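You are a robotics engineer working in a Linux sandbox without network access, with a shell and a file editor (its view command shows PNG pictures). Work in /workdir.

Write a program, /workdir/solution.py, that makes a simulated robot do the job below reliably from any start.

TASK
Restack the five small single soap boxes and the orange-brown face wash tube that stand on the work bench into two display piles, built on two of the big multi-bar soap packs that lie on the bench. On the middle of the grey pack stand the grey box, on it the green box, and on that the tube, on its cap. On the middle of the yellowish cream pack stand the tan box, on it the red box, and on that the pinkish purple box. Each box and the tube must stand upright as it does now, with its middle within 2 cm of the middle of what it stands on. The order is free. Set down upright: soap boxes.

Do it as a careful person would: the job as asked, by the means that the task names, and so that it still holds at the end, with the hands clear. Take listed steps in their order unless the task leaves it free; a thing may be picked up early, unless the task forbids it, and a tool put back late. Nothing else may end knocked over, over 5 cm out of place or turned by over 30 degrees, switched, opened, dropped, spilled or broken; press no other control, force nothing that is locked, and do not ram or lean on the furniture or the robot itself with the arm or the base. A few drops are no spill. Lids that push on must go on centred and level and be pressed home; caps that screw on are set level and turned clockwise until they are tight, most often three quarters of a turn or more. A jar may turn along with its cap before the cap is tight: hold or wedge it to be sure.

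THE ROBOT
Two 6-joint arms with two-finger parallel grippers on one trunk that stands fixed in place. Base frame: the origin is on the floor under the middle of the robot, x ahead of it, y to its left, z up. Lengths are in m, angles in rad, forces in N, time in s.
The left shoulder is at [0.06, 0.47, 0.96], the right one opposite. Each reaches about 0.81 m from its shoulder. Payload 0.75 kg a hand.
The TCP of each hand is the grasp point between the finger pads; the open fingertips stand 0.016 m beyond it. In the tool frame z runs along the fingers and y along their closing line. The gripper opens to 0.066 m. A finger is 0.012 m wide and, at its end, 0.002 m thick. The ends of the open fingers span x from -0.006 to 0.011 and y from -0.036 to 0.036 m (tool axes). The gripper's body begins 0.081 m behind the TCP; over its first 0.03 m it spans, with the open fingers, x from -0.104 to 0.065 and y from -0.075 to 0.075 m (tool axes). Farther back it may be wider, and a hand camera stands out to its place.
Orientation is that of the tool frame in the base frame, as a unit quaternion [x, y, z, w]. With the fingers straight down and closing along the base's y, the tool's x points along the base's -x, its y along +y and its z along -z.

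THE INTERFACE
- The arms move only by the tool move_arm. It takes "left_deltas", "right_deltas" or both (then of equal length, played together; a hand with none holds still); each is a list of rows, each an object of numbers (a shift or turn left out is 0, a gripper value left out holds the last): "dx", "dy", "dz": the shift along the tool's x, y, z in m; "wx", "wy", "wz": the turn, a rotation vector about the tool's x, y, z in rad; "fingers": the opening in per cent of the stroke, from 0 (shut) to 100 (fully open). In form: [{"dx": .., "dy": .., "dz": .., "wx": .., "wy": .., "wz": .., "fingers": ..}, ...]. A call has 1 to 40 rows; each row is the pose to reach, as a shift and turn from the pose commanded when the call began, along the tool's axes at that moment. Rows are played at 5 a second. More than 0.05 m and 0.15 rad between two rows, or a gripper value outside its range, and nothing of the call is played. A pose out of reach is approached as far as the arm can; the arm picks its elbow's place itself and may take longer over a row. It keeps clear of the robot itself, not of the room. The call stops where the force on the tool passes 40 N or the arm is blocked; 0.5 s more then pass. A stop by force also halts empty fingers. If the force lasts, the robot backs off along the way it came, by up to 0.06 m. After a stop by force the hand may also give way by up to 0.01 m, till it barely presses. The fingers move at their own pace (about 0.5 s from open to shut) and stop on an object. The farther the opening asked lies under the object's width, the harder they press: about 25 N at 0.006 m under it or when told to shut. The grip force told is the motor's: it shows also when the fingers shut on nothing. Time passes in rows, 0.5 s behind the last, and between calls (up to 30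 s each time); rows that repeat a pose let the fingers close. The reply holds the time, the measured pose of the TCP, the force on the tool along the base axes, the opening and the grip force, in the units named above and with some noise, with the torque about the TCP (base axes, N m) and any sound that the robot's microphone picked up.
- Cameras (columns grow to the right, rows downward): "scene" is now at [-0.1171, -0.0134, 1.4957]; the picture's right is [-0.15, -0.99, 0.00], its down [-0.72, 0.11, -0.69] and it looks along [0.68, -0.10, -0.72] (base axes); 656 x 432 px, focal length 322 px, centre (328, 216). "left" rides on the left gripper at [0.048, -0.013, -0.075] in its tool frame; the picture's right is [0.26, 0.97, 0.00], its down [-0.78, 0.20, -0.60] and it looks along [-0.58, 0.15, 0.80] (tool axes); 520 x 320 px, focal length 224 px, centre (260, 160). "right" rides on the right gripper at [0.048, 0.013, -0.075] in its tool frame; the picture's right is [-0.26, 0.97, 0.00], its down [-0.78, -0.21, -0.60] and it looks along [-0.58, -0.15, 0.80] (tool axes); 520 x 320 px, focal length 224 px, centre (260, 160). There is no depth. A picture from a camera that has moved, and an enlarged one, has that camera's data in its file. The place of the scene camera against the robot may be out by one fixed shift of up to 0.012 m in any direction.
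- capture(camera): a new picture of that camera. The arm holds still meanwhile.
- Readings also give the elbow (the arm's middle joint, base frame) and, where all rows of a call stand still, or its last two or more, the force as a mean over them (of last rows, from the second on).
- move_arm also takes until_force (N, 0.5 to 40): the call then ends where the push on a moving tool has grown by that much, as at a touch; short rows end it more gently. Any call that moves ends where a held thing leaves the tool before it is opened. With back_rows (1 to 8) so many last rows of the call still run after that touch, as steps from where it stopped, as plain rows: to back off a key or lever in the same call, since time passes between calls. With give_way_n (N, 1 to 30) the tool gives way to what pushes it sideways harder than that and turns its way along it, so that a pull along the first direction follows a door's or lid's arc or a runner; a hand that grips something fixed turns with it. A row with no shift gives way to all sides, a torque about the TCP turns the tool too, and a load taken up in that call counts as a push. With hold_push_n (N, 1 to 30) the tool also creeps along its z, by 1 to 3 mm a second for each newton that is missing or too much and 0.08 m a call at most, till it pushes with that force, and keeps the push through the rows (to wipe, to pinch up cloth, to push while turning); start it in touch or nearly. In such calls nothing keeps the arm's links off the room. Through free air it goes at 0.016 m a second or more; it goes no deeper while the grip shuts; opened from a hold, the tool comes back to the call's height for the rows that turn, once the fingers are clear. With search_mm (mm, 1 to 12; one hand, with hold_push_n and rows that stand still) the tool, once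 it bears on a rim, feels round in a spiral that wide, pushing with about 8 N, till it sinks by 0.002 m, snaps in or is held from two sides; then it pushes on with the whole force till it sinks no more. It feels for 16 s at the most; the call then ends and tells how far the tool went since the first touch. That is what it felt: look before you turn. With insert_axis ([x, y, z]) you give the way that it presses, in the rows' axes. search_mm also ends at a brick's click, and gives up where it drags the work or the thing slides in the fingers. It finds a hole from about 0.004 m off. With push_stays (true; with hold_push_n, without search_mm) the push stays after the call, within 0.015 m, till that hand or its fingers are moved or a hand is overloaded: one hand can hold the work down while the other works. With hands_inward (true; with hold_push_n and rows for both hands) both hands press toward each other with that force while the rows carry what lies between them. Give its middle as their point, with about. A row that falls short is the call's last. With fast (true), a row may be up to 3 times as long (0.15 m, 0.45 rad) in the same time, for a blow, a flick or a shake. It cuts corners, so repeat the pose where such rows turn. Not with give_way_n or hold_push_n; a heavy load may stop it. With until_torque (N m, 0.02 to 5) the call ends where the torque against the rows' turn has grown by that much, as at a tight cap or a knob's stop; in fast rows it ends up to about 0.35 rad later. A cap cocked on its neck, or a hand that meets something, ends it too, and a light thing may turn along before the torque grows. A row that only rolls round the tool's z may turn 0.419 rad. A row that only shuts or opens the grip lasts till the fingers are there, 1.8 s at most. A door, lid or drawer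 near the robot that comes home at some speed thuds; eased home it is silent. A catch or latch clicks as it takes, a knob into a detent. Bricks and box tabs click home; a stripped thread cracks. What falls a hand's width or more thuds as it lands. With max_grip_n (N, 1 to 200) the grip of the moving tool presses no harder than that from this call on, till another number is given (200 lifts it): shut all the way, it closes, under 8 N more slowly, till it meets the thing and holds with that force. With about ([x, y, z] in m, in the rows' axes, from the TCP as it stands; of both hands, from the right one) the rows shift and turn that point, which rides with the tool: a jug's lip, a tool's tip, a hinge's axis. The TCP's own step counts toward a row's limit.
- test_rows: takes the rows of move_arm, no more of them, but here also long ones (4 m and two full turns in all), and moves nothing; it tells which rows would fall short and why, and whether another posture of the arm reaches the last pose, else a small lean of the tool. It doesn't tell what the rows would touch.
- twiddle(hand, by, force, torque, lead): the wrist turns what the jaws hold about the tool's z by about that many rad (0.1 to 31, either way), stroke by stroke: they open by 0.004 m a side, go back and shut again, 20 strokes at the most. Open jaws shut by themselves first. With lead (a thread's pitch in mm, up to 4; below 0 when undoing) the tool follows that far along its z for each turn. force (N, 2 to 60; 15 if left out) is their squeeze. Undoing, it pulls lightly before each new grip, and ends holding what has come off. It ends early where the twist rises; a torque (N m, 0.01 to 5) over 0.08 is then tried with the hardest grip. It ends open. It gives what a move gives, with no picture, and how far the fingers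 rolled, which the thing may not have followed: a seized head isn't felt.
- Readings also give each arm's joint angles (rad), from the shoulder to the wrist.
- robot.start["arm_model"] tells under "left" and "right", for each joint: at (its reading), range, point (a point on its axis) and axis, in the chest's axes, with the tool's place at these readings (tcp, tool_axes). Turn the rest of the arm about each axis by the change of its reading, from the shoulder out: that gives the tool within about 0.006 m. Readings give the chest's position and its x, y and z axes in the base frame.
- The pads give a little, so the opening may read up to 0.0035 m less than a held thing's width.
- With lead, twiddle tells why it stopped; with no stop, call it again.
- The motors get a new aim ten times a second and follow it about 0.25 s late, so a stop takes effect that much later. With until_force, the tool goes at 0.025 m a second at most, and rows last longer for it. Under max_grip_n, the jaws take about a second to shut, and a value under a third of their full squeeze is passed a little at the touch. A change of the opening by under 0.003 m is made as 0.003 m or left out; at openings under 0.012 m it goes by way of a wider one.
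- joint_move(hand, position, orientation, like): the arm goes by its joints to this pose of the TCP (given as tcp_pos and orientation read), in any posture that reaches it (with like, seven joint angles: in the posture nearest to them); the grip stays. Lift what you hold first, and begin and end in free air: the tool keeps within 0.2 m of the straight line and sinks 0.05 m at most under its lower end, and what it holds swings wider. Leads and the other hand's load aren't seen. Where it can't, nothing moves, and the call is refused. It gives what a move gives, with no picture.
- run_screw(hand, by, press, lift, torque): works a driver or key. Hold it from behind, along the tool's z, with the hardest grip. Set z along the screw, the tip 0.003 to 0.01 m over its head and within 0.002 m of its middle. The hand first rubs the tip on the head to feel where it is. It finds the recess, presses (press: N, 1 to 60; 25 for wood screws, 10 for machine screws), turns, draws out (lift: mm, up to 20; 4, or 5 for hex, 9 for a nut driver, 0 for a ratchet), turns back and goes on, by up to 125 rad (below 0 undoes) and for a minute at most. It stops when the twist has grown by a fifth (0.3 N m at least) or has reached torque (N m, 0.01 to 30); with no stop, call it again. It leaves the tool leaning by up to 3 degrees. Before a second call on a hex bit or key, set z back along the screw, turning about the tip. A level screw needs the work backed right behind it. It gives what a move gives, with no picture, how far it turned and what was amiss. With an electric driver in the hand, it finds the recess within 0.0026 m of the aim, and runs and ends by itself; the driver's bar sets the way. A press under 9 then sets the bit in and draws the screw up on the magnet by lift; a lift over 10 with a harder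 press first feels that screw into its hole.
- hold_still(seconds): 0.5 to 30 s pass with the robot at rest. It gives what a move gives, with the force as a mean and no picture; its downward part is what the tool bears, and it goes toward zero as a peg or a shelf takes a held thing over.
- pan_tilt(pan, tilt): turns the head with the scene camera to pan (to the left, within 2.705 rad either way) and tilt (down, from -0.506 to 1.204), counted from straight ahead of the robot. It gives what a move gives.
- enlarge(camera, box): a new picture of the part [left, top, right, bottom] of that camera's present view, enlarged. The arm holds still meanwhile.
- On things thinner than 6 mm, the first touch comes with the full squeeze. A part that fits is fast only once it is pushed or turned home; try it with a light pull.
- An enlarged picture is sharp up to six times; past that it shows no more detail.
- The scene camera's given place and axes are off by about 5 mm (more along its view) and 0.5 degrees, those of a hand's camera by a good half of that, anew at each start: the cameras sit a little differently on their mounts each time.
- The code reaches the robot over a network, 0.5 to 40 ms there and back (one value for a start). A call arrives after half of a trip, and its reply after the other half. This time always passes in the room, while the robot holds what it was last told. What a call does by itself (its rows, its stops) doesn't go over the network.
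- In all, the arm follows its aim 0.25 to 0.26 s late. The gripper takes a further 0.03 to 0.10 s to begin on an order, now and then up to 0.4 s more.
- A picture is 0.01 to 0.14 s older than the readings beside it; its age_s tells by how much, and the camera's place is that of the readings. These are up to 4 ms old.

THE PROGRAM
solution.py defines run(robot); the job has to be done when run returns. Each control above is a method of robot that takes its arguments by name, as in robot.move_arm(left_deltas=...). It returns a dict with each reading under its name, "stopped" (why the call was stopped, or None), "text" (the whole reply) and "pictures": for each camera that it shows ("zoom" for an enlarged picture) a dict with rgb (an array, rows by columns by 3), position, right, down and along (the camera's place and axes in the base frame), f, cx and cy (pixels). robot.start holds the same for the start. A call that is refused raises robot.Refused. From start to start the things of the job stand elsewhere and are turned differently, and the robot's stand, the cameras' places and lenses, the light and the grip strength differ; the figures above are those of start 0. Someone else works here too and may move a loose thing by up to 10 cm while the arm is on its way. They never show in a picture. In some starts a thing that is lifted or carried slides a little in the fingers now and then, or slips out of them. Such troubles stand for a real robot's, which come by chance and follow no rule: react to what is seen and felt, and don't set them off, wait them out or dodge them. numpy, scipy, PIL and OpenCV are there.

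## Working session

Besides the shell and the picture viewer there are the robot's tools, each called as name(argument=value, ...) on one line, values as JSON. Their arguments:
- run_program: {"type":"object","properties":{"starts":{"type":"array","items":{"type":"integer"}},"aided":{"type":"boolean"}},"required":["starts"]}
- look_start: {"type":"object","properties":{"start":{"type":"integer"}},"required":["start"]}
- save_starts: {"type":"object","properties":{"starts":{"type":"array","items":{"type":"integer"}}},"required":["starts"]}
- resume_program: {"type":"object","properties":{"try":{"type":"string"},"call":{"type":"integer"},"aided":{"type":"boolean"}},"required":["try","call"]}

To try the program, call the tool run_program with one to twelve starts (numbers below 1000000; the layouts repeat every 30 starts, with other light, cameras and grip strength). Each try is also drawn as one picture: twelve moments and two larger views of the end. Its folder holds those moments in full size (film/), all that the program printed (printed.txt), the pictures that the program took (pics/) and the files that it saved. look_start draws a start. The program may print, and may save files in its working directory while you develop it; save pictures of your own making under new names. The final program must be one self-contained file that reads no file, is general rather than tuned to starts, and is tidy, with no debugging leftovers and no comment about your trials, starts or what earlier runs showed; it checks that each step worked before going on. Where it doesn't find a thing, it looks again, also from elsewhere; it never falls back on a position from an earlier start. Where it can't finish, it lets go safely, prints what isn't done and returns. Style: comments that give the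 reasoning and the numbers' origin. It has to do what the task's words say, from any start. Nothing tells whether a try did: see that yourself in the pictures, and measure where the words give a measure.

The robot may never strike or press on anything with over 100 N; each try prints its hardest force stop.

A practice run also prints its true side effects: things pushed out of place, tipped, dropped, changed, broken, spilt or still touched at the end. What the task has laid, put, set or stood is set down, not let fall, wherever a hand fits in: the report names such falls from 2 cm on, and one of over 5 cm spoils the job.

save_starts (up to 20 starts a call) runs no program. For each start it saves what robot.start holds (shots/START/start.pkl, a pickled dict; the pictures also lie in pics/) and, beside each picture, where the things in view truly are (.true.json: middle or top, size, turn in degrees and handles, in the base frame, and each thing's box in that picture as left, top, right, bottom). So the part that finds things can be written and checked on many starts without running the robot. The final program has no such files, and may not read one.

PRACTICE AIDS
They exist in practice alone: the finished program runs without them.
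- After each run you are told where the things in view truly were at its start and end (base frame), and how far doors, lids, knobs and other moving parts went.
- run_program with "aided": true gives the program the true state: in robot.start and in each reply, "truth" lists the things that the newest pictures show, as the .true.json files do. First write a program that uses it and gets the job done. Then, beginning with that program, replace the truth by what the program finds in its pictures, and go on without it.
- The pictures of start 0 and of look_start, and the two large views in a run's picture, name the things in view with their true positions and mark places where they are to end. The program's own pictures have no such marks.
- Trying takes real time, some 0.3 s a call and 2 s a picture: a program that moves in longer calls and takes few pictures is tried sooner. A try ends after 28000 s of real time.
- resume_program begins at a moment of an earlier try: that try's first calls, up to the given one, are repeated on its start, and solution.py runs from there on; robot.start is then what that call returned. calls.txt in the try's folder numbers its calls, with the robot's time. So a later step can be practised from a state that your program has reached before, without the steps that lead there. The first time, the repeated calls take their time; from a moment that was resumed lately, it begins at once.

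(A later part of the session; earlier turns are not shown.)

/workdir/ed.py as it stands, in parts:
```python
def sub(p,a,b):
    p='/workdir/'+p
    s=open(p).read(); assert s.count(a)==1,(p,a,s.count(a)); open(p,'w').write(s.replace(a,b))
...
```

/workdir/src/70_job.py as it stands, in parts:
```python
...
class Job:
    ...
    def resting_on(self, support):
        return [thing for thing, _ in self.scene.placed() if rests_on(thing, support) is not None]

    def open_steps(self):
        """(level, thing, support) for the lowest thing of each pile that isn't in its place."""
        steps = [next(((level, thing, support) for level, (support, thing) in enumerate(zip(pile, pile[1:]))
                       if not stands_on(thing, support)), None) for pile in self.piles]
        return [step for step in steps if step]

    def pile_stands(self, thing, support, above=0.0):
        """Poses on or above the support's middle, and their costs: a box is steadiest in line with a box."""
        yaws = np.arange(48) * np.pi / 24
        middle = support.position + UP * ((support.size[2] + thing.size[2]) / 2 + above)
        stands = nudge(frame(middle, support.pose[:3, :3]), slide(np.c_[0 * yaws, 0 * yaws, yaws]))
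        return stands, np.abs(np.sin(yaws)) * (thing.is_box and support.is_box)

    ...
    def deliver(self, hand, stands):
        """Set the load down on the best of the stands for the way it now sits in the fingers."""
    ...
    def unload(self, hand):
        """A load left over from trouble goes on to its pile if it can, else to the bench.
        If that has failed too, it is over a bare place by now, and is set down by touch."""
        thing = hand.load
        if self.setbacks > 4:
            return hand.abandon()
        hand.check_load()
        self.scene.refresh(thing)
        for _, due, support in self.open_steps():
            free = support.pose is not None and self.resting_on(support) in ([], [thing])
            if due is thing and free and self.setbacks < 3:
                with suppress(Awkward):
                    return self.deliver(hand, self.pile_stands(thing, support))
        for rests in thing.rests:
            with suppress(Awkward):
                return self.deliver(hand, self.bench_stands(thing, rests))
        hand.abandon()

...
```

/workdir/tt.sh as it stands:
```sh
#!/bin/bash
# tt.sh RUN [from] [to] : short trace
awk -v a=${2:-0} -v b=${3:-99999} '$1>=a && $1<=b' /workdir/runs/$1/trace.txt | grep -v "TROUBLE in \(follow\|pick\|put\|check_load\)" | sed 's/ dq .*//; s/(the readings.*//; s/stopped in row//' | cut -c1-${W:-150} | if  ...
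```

View /workdir/pics/a.png

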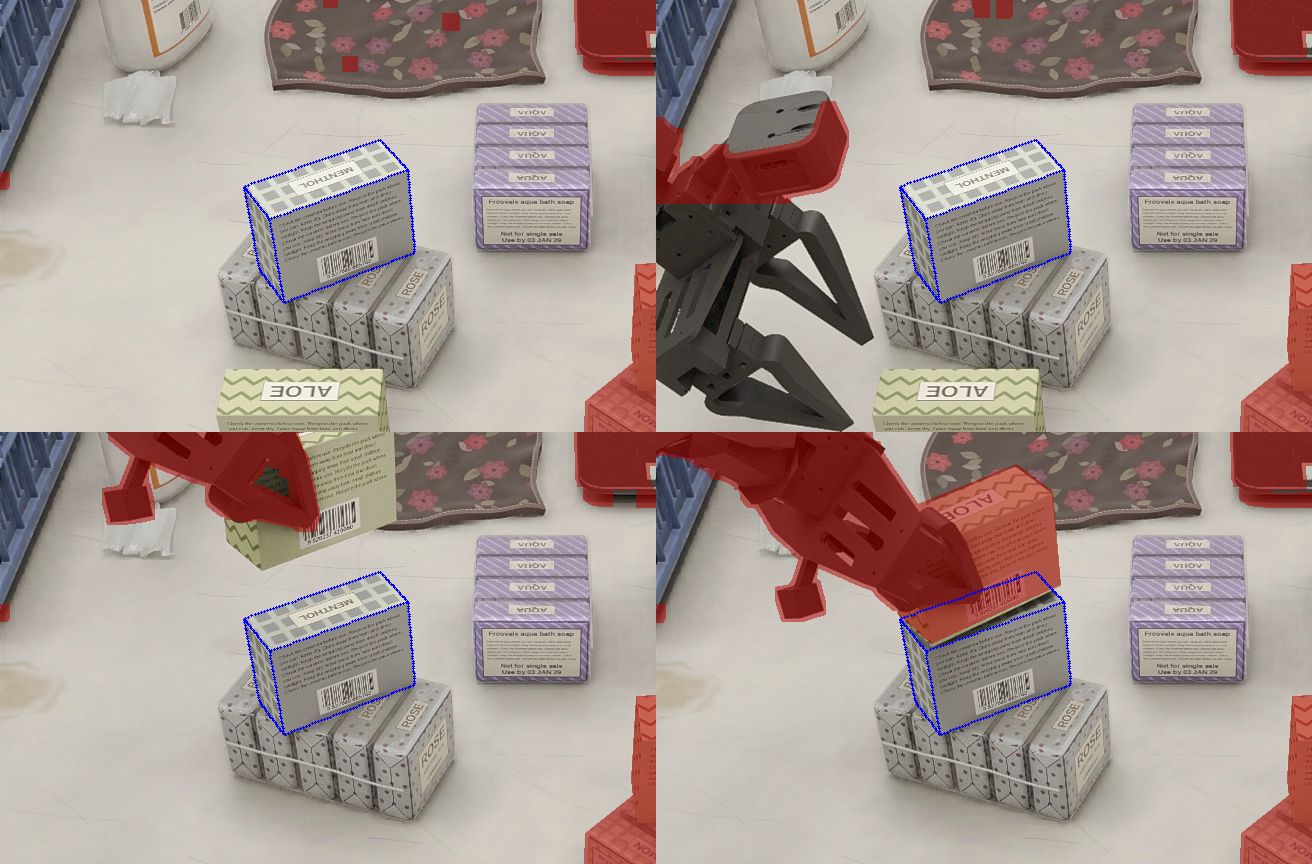

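```bash
cd /workdir; grep -H "still" runs/019*/trace.txt runs/02*/trace.txt | cut -c1-150; cat src/40_arm.py; sed -n 1,120p src/42_motion.py
```

```text
runs/019_start72/trace.txt:314 298.9   still tube b0.61 a1 err [-3.   0.2  0. ] tilt 0/0.0
runs/019_start73/trace.txt:166 167.5   still tube b0.85 a1 err [1.2 0.2 0. ] tilt 0/0.0
runs/019_start73/trace.txt:324 322.9   still tube b1.08 a6 err [1.2 0.2 0. ] tilt 0/0.0
runs/019_start76/trace.txt: 34  26.0   still tube b0.46 a0 err [ 1.4 -0.9  0. ] tilt 0/0.0
runs/019_start76/trace.txt:168 156.3   still tube b0.68 a1 err [ 1.6 -0.8  0. ] tilt 0/0.0
runs/019_start79/trace.txt: 50  46.0   still purple box b0.41 a7 err [ 1.5  0.1 -0.3] tilt 0/0.0
runs/019_start79/trace.txt:196 183.3   still grey box b0.44 a80 err [ 0.6 -0.2 -0.5] tilt 0/0.0
runs/020_start80/trace.txt: 48  44.8   still purple box b0.00 a0 err [ 0.7 -0.4 -0.3] tilt 0/0.0
runs/020_start80/trace.txt:212 220.8   still tan box b0.00 a0 err [ 0.9 -0.9 -0.3] tilt 0/0.0
runs/020_start80/trace.txt:262 269.0   still purple box b0.00 a0 err [ 0.7 -0.3 -0.3] tilt 0/0.0
runs/020_start80/trace.txt:369 375.4   still tube b0.28 a0 err [0.2 1.9 0. ] tilt 0/0.0
runs/020_start81/trace.txt: 31  25.0   still green box b0.00 a0 err [ 0.5  0.4 -0.3] tilt 0/0.0
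runs/020_start81/trace.txt:217 217.7   still tan box b0.90 a6 err [-0.9 -0.2 -0.3] tilt 0/0.0
runs/020_start83/trace.txt: 34  29.0   still grey box b0.55 a10 err [-0.1 -0.1 -0.3] tilt 0/0.0
runs/020_start83/trace.txt:321 301.6   still tube b1.05 a2 err [0.2 0.  0. ] tilt 0/0.0
runs/020_start84/trace.txt: 34  30.4   still green box b0.00 a0 err [-0.1  0.  -0.3] tilt 0/0.0
runs/020_start84/trace.txt: 49  50.2   still purple box b0.51 a2 err [ 0.4  0.  -0.3] tilt 0/0.0
runs/020_start84/trace.txt:191 180.3   still grey box b0.15 a90 err [ 0.8 -0.  -0.5] tilt 0/0.0
runs/020_start84/trace.txt:199 180.3   still grey box b0.15 a92 err [ 0.8 -0.  -0.5] tilt 0/0.0
runs/020_start84/trace.txt:418 387.5   still tube b0.16 a0 err [-0.2  0.7  0. ] tilt 0/0.0
runs/020_start84/trace.txt:421 391.4   still tube b0.39 a13 err [-0.2  0.7  0. ] tilt 0/0.0
runs/020_start85/trace.txt:180 176.5   still grey box b0.52 a88 err [ 1.5 -0.6 -0.5] tilt 0/0.0
runs/020_start86/trace.txt: 38  30.2   still grey box b0.85 a3 err [-0.5 -0.7 -0.3] tilt 0/0.0
runs/020_start86/trace.txt:265 253.7   still tube b1.13 a4 err [-2.8 -0.4  0. ] tilt 0/0.0
runs/020_start86/trace.txt:291 280.4   still tube b0.99 a1 err [-2.8 -0.4  0. ] tilt 0/0.0
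runs/021_start87/trace.txt: 33  25.9   still green box b0.00 a0 err [-1.4 -0.4 -0.3] tilt 0/0.0
runs/021_start87/trace.txt:205 201.2   still tube b1.12 a5 err [-2.7  0.1  0. ] tilt 0/0.0
runs/021_start87/trace.txt:209 206.0   still tube b0.65 a0 err [-2.7  0.1  0. ] tilt 0/0.0
runs/021_start87/trace.txt:236 228.5   still grey box b0.57 a87 err [-0.4 -0.1 -0.5] tilt 0/0.0
runs/021_start88/trace.txt: 32  25.5   still grey pack b0.00 a0 err [ 0.2 -0.2  0. ] tilt 0/0.0
runs/021_start88/trace.txt: 47  45.9   still red box b0.00 a0 err [-0.2 -0.1 -0.3] tilt 0/0.0
runs/021_start88/trace.txt: 48  45.9   still purple box b0.92 a5 err [-0.2  0.4 -0.3] tilt 0/0.0
runs/021_start88/trace.txt:187 173.7   still grey box b0.59 a59 err [ 1.  -0.3 -0.5] tilt 0/0.0
runs/021_start89/trace.txt:332 300.2   still tube b1.12 a5 err [0.3 0.8 0. ] tilt 0/0.0
runs/021_start90/trace.txt: 33  25.8   still green box b0.00 a0 err [-0.5 -0.9 -0.3] tilt 0/0.0
runs/021_start91/trace.txt:166 151.0   still tube b1.16 a4 err [-2.2  0.6  0. ] tilt 0/0.0
runs/021_start94/trace.txt: 47  44.4   still purple box b0.64 a1 err [ 1.   0.  -0.3] tilt 0/0.0
runs/021_start94/trace.txt: 51  50.8   still tan box b-0.00 a0 err [ 0.5  0.  -0.3] tilt 0/0.0
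runs/021_start94/trace.txt:267 243.8   still purple box b0.00 a0 err [ 1.1  0.  -0.3] tilt 0/0.0
# ---------------------------------------------------------------- the arms

def tool_axes(heading, lean):
    """Fingers leaning from straight down toward the heading, and closing level."""
    return turn(heading * UP) @ turn([0, np.pi - lean, 0])


class Links:
    """An arm's kinematics, from the model that the robot gives of itself."""

    def __init__(self, model, chest):
        points = np.array(model["point"])
        self.shoulder = points[1] + chest
        self.upper = norm(points[3] - points[1])
        self.fore = norm(points[5] - points[3])
        self.hand = norm(model["tcp"] - points[5])
        # The upper arm is cranked: it leans forward by this much when its joint reads zero.
        self.crank = np.arccos(unit(points[3] - points[1])[2]) * np.sign(
            np.cross(UP, points[3] - points[1]) @ model["axis"][1]) - model["at"][1]
        self.low, self.high = np.delete(model["range"], 2, axis=0).T

    def solve(self, poses):
        """Joint angles (elbow up, wrist bent down), elbow and wrist for a stack of tool poses."""
        wrist = poses[..., :3, 3] - self.hand * poses[..., :3, 2]
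        x, y, z = np.moveaxis(wrist - self.shoulder, -1, 0)
        swing, stretch = np.arctan2(y, x), np.sqrt(x * x + y * y + z * z)
        bend = np.arccos(np.clip((stretch ** 2 - self.upper ** 2 - self.fore ** 2)
                                 / (2 * self.upper * self.fore), -1, 1))
        lift = np.arctan2(np.hypot(x, y), z) - np.arctan2(self.fore * np.sin(bend),
                                                          self.upper + self.fore * np.cos(bend))
        swung = turn(swing[..., None] * UP)
        elbow = self.shoulder + self.upper * (swung @ turn(lift[..., None] * [0, 1, 0]))[..., 2]
        local = np.swapaxes(swung @ turn((lift + bend)[..., None] * [0, 1, 0]), -1, -2) @ poses[..., :3, :3]
        angles = np.stack([swing, lift - self.crank, bend + self.crank,
                           np.arctan2(local[..., 1, 2], local[..., 0, 2]),
                           np.arccos(np.clip(local[..., 2, 2], -1, 1)),
                           np.arctan2(local[..., 2, 1], -local[..., 2, 0])], -1)
        return angles, elbow, wrist

    def forward(self, angles):
        swing, lift, bend, roll, pitch, spin = angles
        upper = turn(swing * UP) @ turn([0, lift + self.crank, 0])
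        fore = upper @ turn([0, bend - self.crank, 0])
        axes = fore @ turn(roll * UP) @ turn([0, pitch, 0]) @ turn(spin * UP)
        return frame(self.shoulder + self.upper * upper[:, 2] + self.fore * fore[:, 2]
                     + self.hand * axes[:, 2], axes)


# A joint stays put while its aim lies within PLAY of its angle plus SAG. Both were measured
# by jogging the arms (rad; swing, lift, bend, roll, pitch, spin) and are refined on the way.
SAG = np.array([0.0, -0.017, -0.007, 0.0, 0.0, 0.0])
PLAY = np.array([0.002, 0.017, 0.009, 0.003, 0.004, 0.004])
SAG_RANGE = np.array([0.012, 0.03, 0.025, 0.025, 0.025, 0.025])     # how far posture and load change it
# The hand is not where it is read because each joint's zero is off (rad), the head's camera
# is shifted against the robot, and the hand's camera against the hand (m). This is by how much.
ERRORS = np.r_[0.025, 0.012, 0.012, 0.06, 0.04, 0.06, 0.01, 0.01, 0.003, 0.003, 0.003, 0.003]
DRIFT = np.r_[[0.001] * 3, [0.002] * 3, [0.0007] * 3, [0.0] * 3]    # from look to look: the links flex
STROKE = 0.066      # of the fingers
ROW_KEYS = "dx", "dy", "dz", "wx", "wy", "wz"
# From shoulder to wrist the straight arm measures 0.606 m. Beyond this, the joints' friction
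# alone reads as nearly the 40 N at which a move is stopped.
STRETCH = 0.585


def hand_balls():
    """Balls (x, y, z, radius; tool axes) that cover the gripper, the fingers as when shut."""
    fingers = [(x, side * thick / 2, z, max(thick / 2, 0.004))
               for z, wide, thick in ((0.012, 0.007, 0.004), (0.0, 0.010, 0.007), (-0.012, 0.013, 0.011),
                                      (-0.025, 0.016, 0.014), (-0.04, 0.022, 0.02), (-0.06, 0.025, 0.025))
               for x in (0.002 - wide + thick / 2, 0.002 + wide - thick / 2) for side in (-1, 1)]
    rail = [(x, y, -0.096, 0.018) for x in (-0.014, 0.014) for y in span(0.06, 0.03)]
    camera = [(0.052, y, -0.08, 0.019) for y in (-0.01, 0.01)]
    mount = [(-0.077, 0, -0.11, 0.035)]
    wrist = [(0, 0, -0.13, 0.04), (0, 0, -0.165, 0.045), (0, 0, -0.2, 0.055)]
    return np.array(fingers + rail + camera + mount + wrist), len(fingers)


BALLS, FINGER_BALLS = hand_balls()


class Arm:
    """Moves one arm along true poses, in spite of its friction and its crooked readings."""

    def __init__(self, robot, side):
        self.robot, self.side = robot, side
        self.links = Links(robot.start["arm_model"][side], np.array(robot.start["chest position"]))
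        self.errors, self.covariance = np.zeros(12), np.diag(ERRORS ** 2)
        self.sag, self.play, self.way = SAG.copy(), PLAY.copy(), np.zeros(6)
        self.opening = STROKE
        self.aim = None         # the pose last commanded, while it is known
        self.take(robot.start)

    def take(self, reply):
        self.read = frame(reply[self.side + "_tcp_pos"],
                          Rotation.from_quat(reply[self.side + "_orientation"]).as_matrix())
        self.angles = self.links.solve(self.read)[0]
        self.width, self.joints = reply[self.side + "_grip_width"], list(reply[self.side + "_joint angles"])

    def pose_with(self, errors):
        return shifted(self.links.forward(self.angles + errors[:6]), errors[6:9])

    @property
    def pose(self):
        return self.pose_with(self.errors)

    def slopes(self):
        """How the hand's pose, as its camera tells it, changes with each of the errors."""
        poses = [self.pose_with(errors) @ frame(errors[9:]) for errors in self.errors + 1e-5 * np.eye(13, 12)]
        return np.array([difference(poses[-1], pose) for pose in poses[:-1]]).T / 1e-5

    def spread(self):
        """How far off the hand's pose may still be."""
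        slopes = self.slopes()
        return np.sqrt(np.diag(slopes @ self.covariance @ slopes.T)) + doubt(0.002, 0.008)

    def locate(self, step, noise):
        """A camera shows the hand that step away from where it was thought to be (Kalman filter)."""
        slopes, covariance = self.slopes(), self.covariance + np.diag(DRIFT ** 2)
        gain = covariance @ slopes.T @ np.linalg.inv(slopes @ covariance @ slopes.T + np.diag(noise ** 2))
        self.errors = self.errors + gain @ step
        self.covariance = covariance - gain @ slopes @ covariance

    def distrust(self):
        """A camera does not show what it should: the errors may not be as they were thought."""
        self.covariance = 0.7 * self.covariance + 0.3 * np.diag(ERRORS ** 2)

    def solve(self, poses):
        """The joints' readings, the elbow and the wrist when the hand is truly at these poses."""
        shift = self.errors[6:9]
        angles, elbow, wrist = self.links.solve(frame(-shift) @ poses)
        return angles - self.errors[:6], elbow + shift, wrist + shift

    def body(self, poses, openings):
        """For a stack of tool poses: the strain on the reach (0 at ease, over 1 beyond it),
        and the middles and radii of balls that cover hand and forearm."""
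        angles, elbow, wrist = self.solve(poses)
        reach = wrist - self.links.shoulder - self.errors[6:9]
        spare = np.minimum(angles - self.links.low, self.links.high - angles).min(-1)
        # With the wrist straight (pitch 0), rolled over or above the shoulder, joints would whirl about.
        strain = np.maximum(0, 1 + np.max([(norm(reach) - STRETCH) / 0.04,
                                           (0.06 - spare) / 0.15, (0.25 - angles[:, 4]) / 0.3,
                                           (np.abs(angles[:, 3]) - 2.5) / 0.4,
                                           (0.14 - np.hypot(reach[:, 0], reach[:, 1])) / 0.05], axis=0))
        local = np.tile(BALLS[:, :3], (len(poses), 1, 1))
        local[:, :FINGER_BALLS, 1] += np.sign(BALLS[:FINGER_BALLS, 1]) * np.reshape(openings, (-1, 1)) / 2
        forearm = wrist[:, None] + np.arange(1, 7)[:, None] / 6 * (elbow - wrist)[:, None]
        radii = np.r_[BALLS[:, 3], 0.055, [0.045] * 5]
        return strain, np.concatenate([apply(poses, local), forearm], 1), radii

    def mask_in(self, view):
        """Mark what the arm hides from the head. Its thick parts are grey where the light falls
        on them, so they are marked whatever their colour."""
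        _, (points,), radii = self.body(self.pose[None], self.width)
        upper_arm = np.linspace(points[-1], self.links.shoulder, 8)
        view.mask_robot(view.discs(points, radii + 0.04) | view.discs(upper_arm, [0.08] * 8),
                        view.discs(points[FINGER_BALLS:], radii[FINGER_BALLS:]))

    def view(self):
        """A picture from the hand's camera, which sees freely between the fingertips and past them."""
        picture = self.robot.capture(camera=self.side)["pictures"][self.side]
        view = View(picture, self.pose @ frame(self.errors[9:]) @ np.linalg.inv(self.read))
        fingers = np.zeros(view.size[::-1], np.uint8)
        wedge = np.array([(x, y, z) for x, z in ((0.016, 0.018), (-0.012, 0.018), (-0.045, -0.07))
                          for y in (self.width / 2 - 0.003, 0.2)])      # a finger, with 3 to 5 mm to spare
        for side in (-1, 1):
            cv2.fillConvexPoly(fingers, view.hull(apply(self.pose, wedge * [1, side, 1])), 1)
        view.mask_robot(fingers)
        return view
```

```bash
cd /workdir; export OMP_NUM_THREADS=1 OPENBLAS_NUM_THREADS=1; cp -r src src_021; python - <<'E'
from ed import *
sub('src/70_job.py','''        for _, due, support in self.open_steps():
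            free = support.pose is not None and self.resting_on(support) in ([], [thing])
            if due is thing and free and self.setbacks < 3:
                with suppress(Awkward):
                    return self.deliver(hand, self.pile_stands(thing, support))
''','''        below = next(pile[:pile.index(thing)] for pile in self.piles if thing in pile)
        ready = below and below[0].pose is not None and all(map(stands_on, below[1:], below))
        if ready and self.resting_on(below[-1]) in ([], [thing]) and self.setbacks < 3:
            with suppress(Awkward):
                return self.deliver(hand, self.pile_stands(thing, below[-1]))
''')
E
sed -n 120,200p src/42_motion.py; cat src/50_planning.py; ./build.sh xd
```

```text
        return view

    def anchor(self):
        """Rows count from the commanded pose, which no reading tells: command one outright.
        Where that is refused, the pose that would hold the arm as it stands is a close guess."""
        self.aim, self.way = self.links.forward(self.within_range(self.angles + self.sag)), np.zeros(6)
        orientation = Rotation.from_matrix(self.aim[:3, :3]).as_quat().tolist()
        with suppress(self.robot.Refused):
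            self.take(self.robot.joint_move(hand=self.side, position=self.aim[:3, 3].tolist(),
                                            orientation=orientation, like=self.joints))

    def within_range(self, angles):
        return np.clip(angles, self.links.low + 0.02, self.links.high - 0.02)

    def play_rows(self, aims):
        """Command these poses, a row each; steps over a row's 0.05 m and 0.15 rad are divided."""
        poses = [self.aim]
        for aim in aims:
            last, step = poses[-1], difference(poses[-1], aim)
            parts = int(max(norm(step[:3]) / 0.048, norm(step[3:]) / 0.13)) + 1
            poses += [nudge(last, step * (part + 1) / parts) for part in range(parts)]
        for first in range(1, len(poses), 40):
            some = poses[first:first + 40]
            rows = [dict(zip(ROW_KEYS, difference(np.eye(4), local).tolist()),
                         fingers=float(100 * self.opening / STROKE))
                    for local in np.linalg.inv(self.aim) @ some]
            reply = self.robot.move_arm(**{self.side + "_deltas": rows})
            self.take(reply)
            self.aim = some[-1]
            # Friction and a load leave the outstretched hand up to 0.05 m and 0.1 rad behind its aim.
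            behind = difference(self.read, self.aim)
            astray = norm(behind[:3]) > 0.07 or norm(behind[3:]) > 0.17
            if reply["stopped"] or astray or "out of reach" in reply["text"]:
                self.anchor()       # the robot has changed the aim
            if reply["stopped"] or astray:
                raise Trouble(f"the {self.side} arm fell short ({reply['stopped'] or 'it does not follow'})")

    def follow(self, poses, learn=True):
        """Pass through the poses, a row each. Each joint's aim leads by its play, on the side
        that it is moving to. In free air, what is left over teaches sag and play."""
        there, aim = self.angles, self.links.solve(self.aim)[0]
        way, aims = np.zeros(6), []
        for angles in self.solve(np.array(poses))[0]:
            moves = np.abs(angles - there) > 0.0015
            way = np.where(moves, np.sign(angles - there), way)
            there = np.where(moves, angles, there)
            aim = np.where(moves, there + self.sag + way * self.play, aim)
            aims.append(self.links.forward(self.within_range(aim)))
        self.play_rows(aims + aims[-1:])
        if learn:
            # After a reversal, half of the miss is put down to the play, which was crossed twice.
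            change = (way * self.way < 0) * way * (there - self.angles) / 4
            self.play = np.clip(self.play + change, 0.4 * PLAY, 1.7 * PLAY)
            sag = np.where(way != 0, aim - self.angles - way * self.play, self.sag)
            self.sag = np.clip(sag, SAG - SAG_RANGE, SAG + SAG_RANGE)
        self.way = np.where(way != 0, way, self.way) * learn

    def straight(self, goal, pace=0.012, learn=True):
        """Go straight to goal, by pace metres a row."""
        start, step = self.pose, difference(self.pose, goal)
        rows = int(max(norm(step[:3]), 0.25 * norm(step[3:])) / pace) + 1
        self.follow([nudge(start, step * (row + 1) / rows) for row in range(rows)], learn)

    def settle(self, goal, within=0.002):
        """Correct until the hand is within that many metres, and ten times as many rad, of goal."""
        for _ in range(4):
            miss = difference(self.pose, goal)
            if max(norm(miss[:3]), norm(miss[3:]) / 10) < within:
                return
            self.straight(goal, 0.008)
        if norm(self.pose[:3, 3] - goal[:3, 3]) > 0.006:
            raise Trouble(f"the {self.side} hand is held back")

    def grip(self, opening):
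        self.opening = opening
        self.play_rows([self.aim] * 2)


# ---------------------------------------------------------------- planning

BACK = 0.07         # the fingers come and go along themselves over this length
LIFT = 0.03         # things are lifted this far, and checked, before they are carried off
HOVER = 0.055       # and brought in this high: one that slides leaves the fingers within 0.05 m
NEAR = 0.16         # what stands this near a thing may meet the hand that takes it
ROOM = 0.025        # wanted around the robot on its way: it cuts corners and sags


def short_of(wanted, value):
    return np.maximum(wanted - value, 0)


def grasps_of(thing):
    """Tool poses in the thing's frame, with the opening and the cost of each. The fingers close
    near its centre of mass and so deep that it may slide some way, across its y if they can."""
    leans = np.arange(-24, 24) * np.pi / 24
    across_x, across_y, across_z = turn(np.pi / 2 * UP), np.eye(3), turn([np.pi / 2, 0, 0])
    if thing.is_tube:
        # At heights of 0.07 to 0.11 m it is 36 to 23 mm thick. Across its x it fits the fingers
        # only low down, where it is 50 mm wide, and only if they come from the side.
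        kinds = [((0, 0, z), across_y, leans, opening, cost)
                 for z, opening, cost in ((-0.015, STROKE, 0.0), (0.005, STROKE, 0.3), (0.025, 0.06, 1.5))]
        kinds += [((0, y, -0.012), across_x, leans[np.abs(np.sin(leans)) > 0.7], STROKE, 2.5 + 200 * abs(y))
                  for y in span(0.006, 0.006)]
    else:       # the narrow opening leaves 9 mm a side, for close neighbours
        kinds = [((x, 0, z), across_y, leans, opening, 130 * abs(z) + 110 * abs(x) + 70 * (STROKE - opening))
                 for x in span(0.018, 0.018) for z in (0, 0.012) for opening in (STROKE, 0.055)]
        kinds += [((x, -side * 0.008, 0), across_z, leans[side * np.cos(leans) > 0.5], STROKE, 60 * abs(x))
                  for x in span(0.018, 0.018) for side in (-1, 1)]      # for a box that lies flat
    grasps = [(frame(place, axes @ tool_axes(half, sign * lean)), opening, cost)
              for place, axes, some, opening, cost in kinds
              for half, sign in ((0, 1), (np.pi, -1)) for lean in some]
    return tuple(map(np.array, zip(*grasps)))


class Planner:
    """Finds grasps, places and ways for one arm among what the scene holds."""

    def __init__(self, arm, scene):
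        self.arm, self.scene = arm, scene

    def gaps(self, points, radii, others):
        """Least distance from each set of balls to the bench, the walls and the others,
        and to the clutter, whose height is only known to be no more than is mapped."""
        right, left = self.scene.walls      # the wall stands right at the bench's right end
        _, y, z = np.moveaxis(points, -1, 0)
        solid = np.min([z - BENCH_Z + 0.005, left + 0.1 - y, y - right], axis=0)
        for other, where in others:
            near = norm(points - where[:3, 3]) < 0.2
            solid[near] = np.minimum(solid[near], distance_to(other, where, points[near]))
        clutter = self.scene.look_up(self.scene.clutter, points)
        return (solid - radii).min(-1), (clutter - radii).min(-1)

    def hidden(self, points, radii, spots, eye):
        """For each set of balls, the share of its spots that they hide from eye."""
        rays = unit(eye - spots)
        along = np.einsum("nsk,nbk->nsb", rays, points) - (rays * spots).sum(-1)[..., None]
        beside = ((points[:, None] - spots[:, :, None]) ** 2).sum(-1) - along ** 2
        return ((beside < radii ** 2) & (along > 0)).any(-1).mean(-1)

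    def costs(self, thing, stands, grasps, others, watched=False):
        """How awkward it is to take up or set down the thing, for each stand (rows) and grasp
        (columns); infinite where it can't be done. If watched, the head has to see the thing."""
        local, openings = grasps[:2]
        costs = np.full((len(stands), len(local)), np.inf)
        # The fingers close level and point downward, if need be with the hand's camera above them.
        x, y, z = np.moveaxis(np.einsum("sk,gkj->sgj", stands[:, 2, :3], local[:, :3, :3]), -1, 0)
        pairs = np.argwhere((np.abs(y) < 0.35) & (z < -0.05) & (x < 0.72))
        for first in range(0, len(pairs), 1000):
            rows, columns = pairs[first:first + 1000].T
            costs[rows, columns] = self.awkwardness(thing, stands[rows], stands[rows] @ local[columns],
                                                    openings[columns], others, watched)
        return costs

    def awkwardness(self, thing, stands, hands, openings, others, watched):
        """The cost of each of these tool poses at the thing on its stand, and of the ways to and
        from it. An easy one costs under 1, and one with 1 cm of room about 4. With 4 mm, twice
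        the error of the hand's pose, it is ruled out."""
        strain, gap, clutter = np.zeros(len(hands)), np.ones(len(hands)), np.ones(len(hands))
        for rise, back in ((HOVER if watched else LIFT, 0), (0, BACK), (0, BACK / 2), (0, 0)):
            alive = np.flatnonzero((strain <= 1.2) & (gap > 0.004))
            poses = frame(rise * UP) @ hands[alive] @ frame((0, 0, -back))
            more, points, radii = self.arm.body(poses, openings[alive])
            gaps = self.gaps(points, radii, others)
            strain[alive], gap[alive] = np.maximum(strain[alive], more), np.minimum(gap[alive], gaps[0])
            clutter[alive] = np.minimum(clutter[alive], gaps[1])
        # The gripper's body has to clear the thing itself.
        local = apply(np.linalg.inv(stands[alive]), points[:, FINGER_BALLS:])
        own_gap = (distance_to(thing, np.eye(4), local) - radii[FINGER_BALLS:]).min(-1)
        gap[alive] = np.minimum(gap[alive], own_gap)
        cost = 3 * strain ** 2 + 3 * strain ** 8 + 0.5 * (1 + hands[:, 2, 2])
        cost += (short_of(0.022, gap) / 0.007) ** 2 + (short_of(0.018, clutter) / 0.007) ** 2
        # The hand's camera should look at a slant: from straight above it sees one face only.
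        cost += 6 * short_of(hands[:, 2, 0], -0.25) + 20 * short_of(hands[:, 2, 0], 0.3)
        if watched:
            eye, spots = self.scene.plain.eye, apply(stands[alive], thing.spots[::len(thing.spots) // 12])
            cost[alive] += 6 * self.hidden(points, radii, spots, eye) ** 2
            if thing.is_tube:   # its swing in the fingers shows best along their closing line
                cost += 3 * np.cross(hands[:, :3, 1], unit(hands[:, :3, 3] - eye))[:, 2] ** 2
        return np.where((strain <= 1.2) & (gap > 0.004), cost, np.inf)

    def viewpoint(self, target, heading, lean, distance, thing=None):
        """A roomy pose, with about that heading, lean and distance, that has the target (where
        the thing stands) in plain view."""
        choices = grid(span(3.0, 0.3), [0.1, 0.35, 0.6, 0.85], distance + np.arange(4) * 0.03)
        poses = np.array([frame(target, tool_axes(heading + swing, slant)) @ frame((0.035, 0, -back))
                          for swing, slant, back in choices])
        strain, points, radii = self.arm.body(poses, STROKE)
        gap, clutter = self.gaps(points, radii, self.scene.obstacles())
        sight = np.linspace(target, apply(poses, np.array([[0.048, 0, -0.075]]))[:, 0], 12, axis=1)
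        free = self.gaps(sight, 0.0, self.scene.placed(thing))[0]
        cost = (np.abs(choices[:, 0]) + np.abs(choices[:, 1] - lean) + 8 * choices[:, 2] + strain ** 2
                + 100 * (short_of(0.05, gap) + short_of(0.03, clutter) + short_of(0.025, free)))
        cost[(strain > 0.8) | (gap < 0.03)] = np.inf
        if not np.isfinite(cost.min()):
            raise Trouble(f"the {self.arm.side} hand has no place to look from")
        return poses[cost.argmin()]

    def station(self, pose):
        """A pose as the wrist's place and the tool's heading, roll and pitch. Blending these keeps
        the wrist within reach and a held thing upright."""
        wrist = pose[:3, 3] - self.arm.links.hand * pose[:3, 2]
        heading, roll, pitch = Rotation.from_matrix(pose[:3, :3]).as_euler("ZXY")
        swing = bearing(wrist - self.arm.links.shoulder)
        heading = swing + (heading - swing + np.pi) % (2 * np.pi) - np.pi   # as the wrist can turn to it
        return np.r_[wrist, heading, roll, pitch % (2 * np.pi)]

    def poses_along(self, stations, pace):
        """Poses through the stations, at most pace metres apart, starting and ending gently."""
        steps = np.diff(stations, axis=0)
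        lengths = np.r_[0, np.cumsum(norm(steps[:, :3]) + 0.2 * norm(steps[:, 3:]) + 1e-9)]
        count = int(lengths[-1] / pace) + 5
        speeds = np.minimum(np.minimum(np.arange(count) + 1, count - np.arange(count)), 5)
        marks = np.cumsum(speeds) / speeds.sum() * lengths[-1]
        blend = np.array([np.interp(marks, lengths, column) for column in stations.T]).T
        poses = np.tile(np.eye(4), (count, 1, 1))
        poses[:, :3, :3] = Rotation.from_euler("ZXY", blend[:, 3:]).as_matrix()
        poses[:, :3, 3] = blend[:, :3] + self.arm.links.hand * poses[:, :3, 2]
        return poses

    def detours(self, ends):
        """Lists of stations from one end to the other, the shortest first: up, drawn in
        toward the shoulder and across, turning on the way, before it or after it."""
        shoulder, ways = self.arm.links.shoulder, [ends]
        rises = -0.06, -0.03, 0, 0.02, 0.04, 0.07, 0.1, 0.14, 0.18, 0.24    # the piles get 0.36 m tall
        for rise, radius in grid(rises, (0.6, 0.48, 0.38, 0.28)):
            up = ends.copy()
            up[:, 2] = np.maximum(ends[:, 2], ends[:, 2].max() + rise)
            out = up[:, :2] - shoulder[:2]
            length = norm(out)[:, None]
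            most = np.sqrt(np.maximum((STRETCH - 0.02) ** 2 - (up[:, 2:3] - shoulder[2]) ** 2, 0.04))
            up[:, :2] = shoulder[:2] + unit(out) * np.minimum(length, most)
            near = up.copy()
            near[:, :2] = shoulder[:2] + unit(out) * np.minimum(np.minimum(length, most), radius)
            for middle in ([], [np.r_[near[0, :3], near[1, 3:]]], [np.r_[near[1, :3], near[0, 3:]]]):
                ways.append(np.array([ends[0], up[0], near[0], *middle, near[1], up[1], ends[1]]))
                ways.append(np.array([ends[0], near[0], *middle, near[1], ends[1]]))
        return sorted(ways, key=lambda way: norm(np.diff(way, axis=0) * [1, 1, 1, 0.2, 0.2, 0.2]).sum())

    def route(self, start, goal, load=None, held=None, pace=0.035):
        """Poses from start to goal with room all along, or None. A load rides at held in the hand."""
        others, best = self.scene.obstacles(load), (-np.inf, None)
        for way in self.detours(np.array([self.station(start), self.station(goal)])):
            poses = np.r_[start[None], self.poses_along(way, 0.02)]
            strain, points, radii = self.arm.body(poses, STROKE if load is None else self.arm.width)
            if strain.max() > max(1.0, strain[0], strain[-1]) + 0.05:
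                continue
            rooms = np.array(self.gaps(points, radii, others))
            gap = rooms[0]
            if load is not None:    # it is given room to slide as well
                corners = load.shape.corners[::4 if load.is_tube else 1]
                spots = apply(poses @ held, np.r_[load.spots[::3], corners])
                hanging, slid = (self.gaps(spots - depth * UP, 0.0, others) for depth in (0, HOVER - ROOM))
                gap, rooms = np.minimum(gap, hanging[0]), np.min([rooms, hanging, slid], axis=0)
            # Near its ends a way can't have more room than they have.
            gone = np.r_[0, np.cumsum(norm(np.diff(poses[:, :3, 3], axis=0)))]
            wanted = np.minimum(rooms[:, :1] + 0.15 * gone, rooms[:, -1:] + 0.15 * (gone[-1] - gone))
            spare = (rooms - np.minimum(ROOM, wanted)).min(1)
            score = min(spare[0], 0) + 0.5 * min(spare[1] + 0.005, 0)
            if gap.min() > min(0.004, gap[0], gap[-1]) - 0.001 and score > best[0]:
                best = score, way
            if best[0] > -0.002:
                break
        return None if best[1] is None else self.poses_along(best[1], pace)
2139 lines
```

run_program(starts=[96,99,97,95], aided=true)

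```text
start 96: the program ran to its end; ended at 706 s after 634 calls; force stops 0; side effects: none; picture: runs/022_start96/film.png
truly, at the start (base frame, m): menthol soap box middle [0.346, 0.163, 0.882], turned 90.0 degrees; dusty rose soap pack middle [0.54, 0.15, 0.879], turned 142.0 degrees; shea soap box middle [0.354, -0.096, 0.882], turned 90.0 degrees; dusty lemon soap pack middle [0.465, -0.083, 0.878], turned -35.0 degrees; aloe soap box middle [0.43, 0.189, 0.882], turned 90.0 degrees; tulsi soap box middle [0.365, -0.331, 0.882], turned 90.0 degrees; honey soap box middle [0.457, -0.426, 0.882], turned 90.0 degrees; clay face wash tube middle [0.513, 0.37, 0.935], turned -134.0 degrees
truly, at the end (base frame, m): menthol soap box middle [0.541, 0.149, 0.941], turned -142.0 degrees; dusty rose soap pack middle [0.54, 0.15, 0.879], turned 142.0 degrees; shea soap box middle [0.464, -0.083, 0.938], turned 153.0 degrees; dusty lemon soap pack middle [0.465, -0.083, 0.878], turned -35.0 degrees; aloe soap box middle [0.54, 0.148, 1.005], turned 135.0 degrees; tulsi soap box middle [0.466, -0.082, 1.002], turned -103.0 degrees; honey soap box middle [0.468, -0.081, 1.066], turned -103.0 degrees; clay face wash tube middle [0.541, 0.146, 1.122], turned -170.0 degrees
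truly, parts that move: stamp's sprung foot slides from 0 (shut) to 12 (open) mm: -0 at the start, -0 to -0 on the way, -0 at the end; scan key slides from 0 (shut) to 2 (open) mm: -0 at the start, -0 to -0 on the way, -0 at the end; print key slides from 0 (shut) to 2 (open) mm: -0 at the start, -0 to -0 on the way, -0 at the end; spray bottle trigger turns from 0 (shut) to 20 (open) degrees: -0 at the start, -0 to -0 on the way, -0 at the end; kitchen scale tare button slides from 0 (shut) to 2 (open) mm: -0 at the start, -0 to -0 on the way, -0 at the end; label printer lid turns from 0 (shut) to 105 (open) degrees: -0 at the start, -0 to -0 on the way, -0 at the end; top pedestal drawer slides from 0 (shut) to 455 (open) mm: 0 at the start, 0 to 0 on the way, 0 at the end
Both piles stand.

start 99: the program ran to its end; ended at 670 s after 610 calls; force stops 0; side effects: none; picture: runs/022_start99/film.png
truly, at the start (base frame, m): menthol soap box middle [0.463, 0.02, 0.882], turned 90.0 degrees; dusty rose soap pack middle [0.444, 0.153, 0.879], turned 7.0 degrees; shea soap box middle [0.394, -0.071, 0.882], turned 90.0 degrees; dusty lemon soap pack middle [0.502, -0.137, 0.878], turned 165.0 degrees; aloe soap box middle [0.342, 0.218, 0.882], turned 90.0 degrees; tulsi soap box middle [0.361, -0.282, 0.882], turned 90.0 degrees; honey soap box middle [0.507, -0.362, 0.882], turned 90.0 degrees; clay face wash tube middle [0.445, 0.452, 0.935], turned 172.0 degrees; shelf care card middle [0.62, -0.27, 0.85], turned -90.0 degrees; sticky herbal soap pack middle [0.68, -0.08, 0.878], turned 90.0 degrees; self-inking stamp middle [0.62, -0.42, 0.894], turned -90.0 degrees
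truly, at the end (base frame, m): menthol soap box middle [0.446, 0.152, 0.941], turned 98.0 degrees; dusty rose soap pack middle [0.444, 0.153, 0.879], turned 7.0 degrees; shea soap box middle [0.503, -0.139, 0.938], turned -37.0 degrees; dusty lemon soap pack middle [0.502, -0.137, 0.878], turned 165.0 degrees; aloe soap box middle [0.446, 0.151, 1.005], turned 99.0 degrees; tulsi soap box middle [0.502, -0.139, 1.002], turned 90.0 degrees; honey soap box middle [0.503, -0.139, 1.066], turned -120.0 degrees; clay face wash tube middle [0.447, 0.151, 1.122], turned -172.0 degrees
truly, parts that move: stamp's sprung foot slides from 0 (shut) to 12 (open) mm: -0 at the start, -0 to -0 on the way, -0 at the end; label printer lid turns from 0 (shut) to 105 (open) degrees: -0 at the start, -0 to -0 on the way, -0 at the end; top pedestal drawer slides from 0 (shut) to 455 (open) mm: 0 at the start, 0 to 0 on the way, 0 at the end; kitchen scale tare button slides from 0 (shut) to 2 (open) mm: -0 at the start, -0 to -0 on the way, -0 at the end; spray bottle trigger turns from 0 (shut) to 20 (open) degrees: -0 at the start, -0 to -0 on the way, -0 at the end; scan key slides from 0 (shut) to 2 (open) mm: -0 at the start, -0 to -0 on the way, -0 at the end; print key slides from 0 (shut) to 2 (open) mm: -0 at the start, -0 to -0 on the way, -0 at the end
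Both piles stand.

start 97: the program ran to its end; ended at 779 s after 748 calls; force stops 3, the hardest at 46 N; side effects: none; picture: runs/022_start97/film.png
truly, at the start (base frame, m): menthol soap box middle [0.367, 0.015, 0.882], turned 90.0 degrees; dusty rose soap pack middle [0.476, 0.051, 0.879], turned 115.0 degrees; shea soap box middle [0.321, -0.178, 0.882], turned 90.0 degrees; dusty lemon soap pack middle [0.488, -0.132, 0.878], turned 22.0 degrees; aloe soap box middle [0.392, 0.293, 0.882], turned 90.0 degrees; tulsi soap box middle [0.318, -0.373, 0.882], turned 90.0 degrees; honey soap box middle [0.436, -0.391, 0.882], turned 90.0 degrees; clay face wash tube middle [0.476, 0.358, 0.935], turned 67.0 degrees; shelf care card middle [0.62, -0.32, 0.85], turned -90.0 degrees
truly, at the end (base frame, m): menthol soap box middle [0.476, 0.05, 0.941], turned 17.0 degrees; dusty rose soap pack middle [0.476, 0.051, 0.879], turned 114.0 degrees; shea soap box middle [0.488, -0.132, 0.938], turned -166.0 degrees; dusty lemon soap pack middle [0.488, -0.132, 0.878], turned 22.0 degrees; aloe soap box middle [0.479, 0.05, 1.005], turned -88.0 degrees; tulsi soap box middle [0.489, -0.129, 1.002], turned -151.0 degrees; honey soap box middle [0.491, -0.13, 1.066], turned -136.0 degrees; clay face wash tube middle [0.481, 0.049, 1.122], turned 2.0 degrees; self-inking stamp middle [0.62, -0.47, 0.894], turned -90.0 degrees
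truly, parts that move: stamp's sprung foot slides from 0 (shut) to 12 (open) mm: -0 at the start, -0 to -0 on the way, -0 at the end; label printer lid turns from 0 (shut) to 105 (open) degrees: -0 at the start, -0 to -0 on the way, -0 at the end; top pedestal drawer slides from 0 (shut) to 455 (open) mm: 0 at the start, 0 to 0 on the way, 0 at the end; print key slides from 0 (shut) to 2 (open) mm: -0 at the start, -0 to -0 on the way, -0 at the end; scan key slides from 0 (shut) to 2 (open) mm: -0 at the start, -0 to -0 on the way, -0 at the end; spray bottle trigger turns from 0 (shut) to 20 (open) degrees: -0 at the start, -0 to -0 on the way, -0 at the end; kitchen scale tare button slides from 0 (shut) to 2 (open) mm: -0 at the start, -0 to -0 on the way, -0 at the end
Trouble: the left arm fell short (stopped in row 2 (left hand): the force on the tool passed its limit at 40 N (the readings are from after the stop); the commanded pose is now the measured one).
Trouble: the left arm fell short (stopped in row 6 (left hand): the held thing left the tool; the commanded pose is now the measured one).
Trouble: the left arm fell short (stopped in row 2 (left hand): the force on the tool passed its limit at 42 N (the readings are from after the stop); the commanded pose is now the measured one).
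Trouble: the left arm fell short (stopped in row 1 (left hand): the force on the tool passed its limit at 46 N (the readings are from after the stop); the commanded pose is now the measured one).
Both piles stand.

start 95: the program ran to its end; ended at 695 s after 681 calls; force stops 0; side effects: none; picture: runs/022_start95/film.png
truly, at the start (base frame, m): menthol soap box middle [0.384, 0.073, 0.882], turned 90.0 degrees; dusty rose soap pack middle [0.497, -0.039, 0.879], turned 121.0 degrees; shea soap box middle [0.308, -0.195, 0.882], turned 90.0 degrees; dusty lemon soap pack middle [0.5, -0.17, 0.878], turned 90.0 degrees; aloe soap box middle [0.354, 0.197, 0.882], turned 90.0 degrees; tulsi soap box middle [0.515, -0.344, 0.882], turned 90.0 degrees; honey soap box middle [0.385, -0.48, 0.882], turned 90.0 degrees; clay face wash tube middle [0.444, 0.366, 0.935], turned -105.0 degrees; shelf care card middle [0.62, -0.32, 0.85], turned -90.0 degrees; self-inking stamp middle [0.62, -0.47, 0.894], turned -90.0 degrees; sticky herbal soap pack middle [0.68, -0.13, 0.878], turned 90.0 degrees; stamp's sprung foot middle [0.62, -0.47, 0.869], slid to -0.0 (shut 0.0, open 0.012); dusty aqua soap pack middle [0.67, 0.0, 0.878], turned 90.0 degrees
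truly, at the end (base frame, m): menthol soap box middle [0.5, -0.039, 0.941], turned 100.0 degrees; dusty rose soap pack middle [0.497, -0.039, 0.879], turned 122.0 degrees; shea soap box middle [0.502, -0.168, 0.938], turned 53.0 degrees; dusty lemon soap pack middle [0.5, -0.17, 0.878], turned 90.0 degrees; aloe soap box middle [0.503, -0.039, 1.005], turned 116.0 degrees; tulsi soap box middle [0.505, -0.167, 1.002], turned 53.0 degrees; honey soap box middle [0.509, -0.169, 1.066], turned 53.0 degrees; clay face wash tube middle [0.504, -0.04, 1.122], turned 1.0 degrees; self-inking stamp middle [0.62, -0.47, 0.894], turned -90.0 degrees
truly, parts that move: stamp's sprung foot slides from 0 (shut) to 12 (open) mm: -0 at the start, -0 to -0 on the way, -0 at the end; label printer lid turns from 0 (shut) to 105 (open) degrees: -0 at the start, -0 to -0 on the way, -0 at the end; scan key slides from 0 (shut) to 2 (open) mm: -0 at the start, -0 to -0 on the way, -0 at the end; spray bottle trigger turns from 0 (shut) to 20 (open) degrees: -0 at the start, -0 to -0 on the way, -0 at the end; kitchen scale tare button slides from 0 (shut) to 2 (open) mm: -0 at the start, -0 to -0 on the way, -0 at the end; print key slides from 0 (shut) to 2 (open) mm: -0 at the start, -0 to -0 on the way, -0 at the end; top pedestal drawer slides from 0 (shut) to 455 (open) mm: 0 at the start, 0 to 0 on the way, 0 at the end
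Both piles stand.
```

```bash
cd /workdir; cat odd.sh; for s in 95 96 97 99; do grep END runs/022_start$s/trace.txt | cut -c1-520; done; ./odd.sh 022_start97 | cut -c1-190
```

```text
#!/bin/bash
# odd.sh RUNPREFIX : the unusual lines of each run
for d in /workdir/runs/$1_*; do r=$(basename $d); echo == $r; W=130 /workdir/tt.sh $r | grep -v " plan \|PUT\|still .* b\(0.[5-9]\|1\)\|PICK\|SAYS Both\|real" | awk '/truth/{k=$5$6; if(k==p){next}; p=k} {print}' | head -${N:-14}; grep "  load" $d/trace.txt | awk '{o=$0; gsub(/[\[\]|]/," "); if (($4^2+$5^2+$6^2)>25 || $7^2+$8^2+$9^2>25) print o}' | cut -c1-120; grep "  sight" $d/trace.txt | grep -v dq | awk '{o=$0; sub(/.*\[/,""); gsub(/[\[\]|]/," "); if (($1^2+$2^2+$3^2)>25) print o}' | cut -c1-120; done
681 693.8 END {'grey pack': ([0.497, -0.039, 0.879], 0), 'cream pack': ([0.5, -0.17, 0.878], 0), 'grey box': ([0.5, -0.039, 0.941], 0), 'green box': ([0.503, -0.039, 1.005], 0), 'tan box': ([0.502, -0.168, 0.938], 0), 'red box': ([0.505, -0.167, 1.002], 0), 'purple box': ([0.509, -0.169, 1.066], 0), 'tube': ([0.504, -0.04, 1.122], 0)}
634 704.6 END {'grey pack': ([0.54, 0.15, 0.879], 0), 'cream pack': ([0.465, -0.083, 0.878], 0), 'grey box': ([0.541, 0.149, 0.941], 0), 'green box': ([0.54, 0.148, 1.005], 0), 'tan box': ([0.464, -0.083, 0.938], 0), 'red box': ([0.466, -0.082, 1.002], 0), 'purple box': ([0.468, -0.081, 1.066], 0), 'tube': ([0.541, 0.146, 1.122], 0)}
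748 777.5 END {'grey pack': ([0.476, 0.051, 0.879], 0), 'cream pack': ([0.488, -0.132, 0.878], 0), 'grey box': ([0.476, 0.05, 0.941], 0), 'green box': ([0.479, 0.05, 1.005], 0), 'tan box': ([0.488, -0.132, 0.938], 0), 'red box': ([0.489, -0.129, 1.002], 0), 'purple box': ([0.491, -0.13, 1.066], 0), 'tube': ([0.481, 0.049, 1.122], 0)}
610 668.3 END {'grey pack': ([0.444, 0.153, 0.879], 0), 'cream pack': ([0.502, -0.137, 0.878], 0), 'tan box': ([0.503, -0.139, 0.938], 0), 'red box': ([0.502, -0.139, 1.002], 0), 'purple box': ([0.503, -0.139, 1.066], 0), 'grey box': ([0.446, 0.152, 0.941], 0), 'green box': ([0.446, 0.151, 1.005], 0), 'tube': ([0.447, 0.151, 1.122], 0)}
== 022_start97_*awk: fatal: cannot open file `/workdir/runs/022_start97_*/trace.txt' for reading: No such file or directory
grep: /workdir/runs/022_start97_*/trace.txt: No such file or directory
grep: /workdir/runs/022_start97_*/trace.txt: No such file or directory
```

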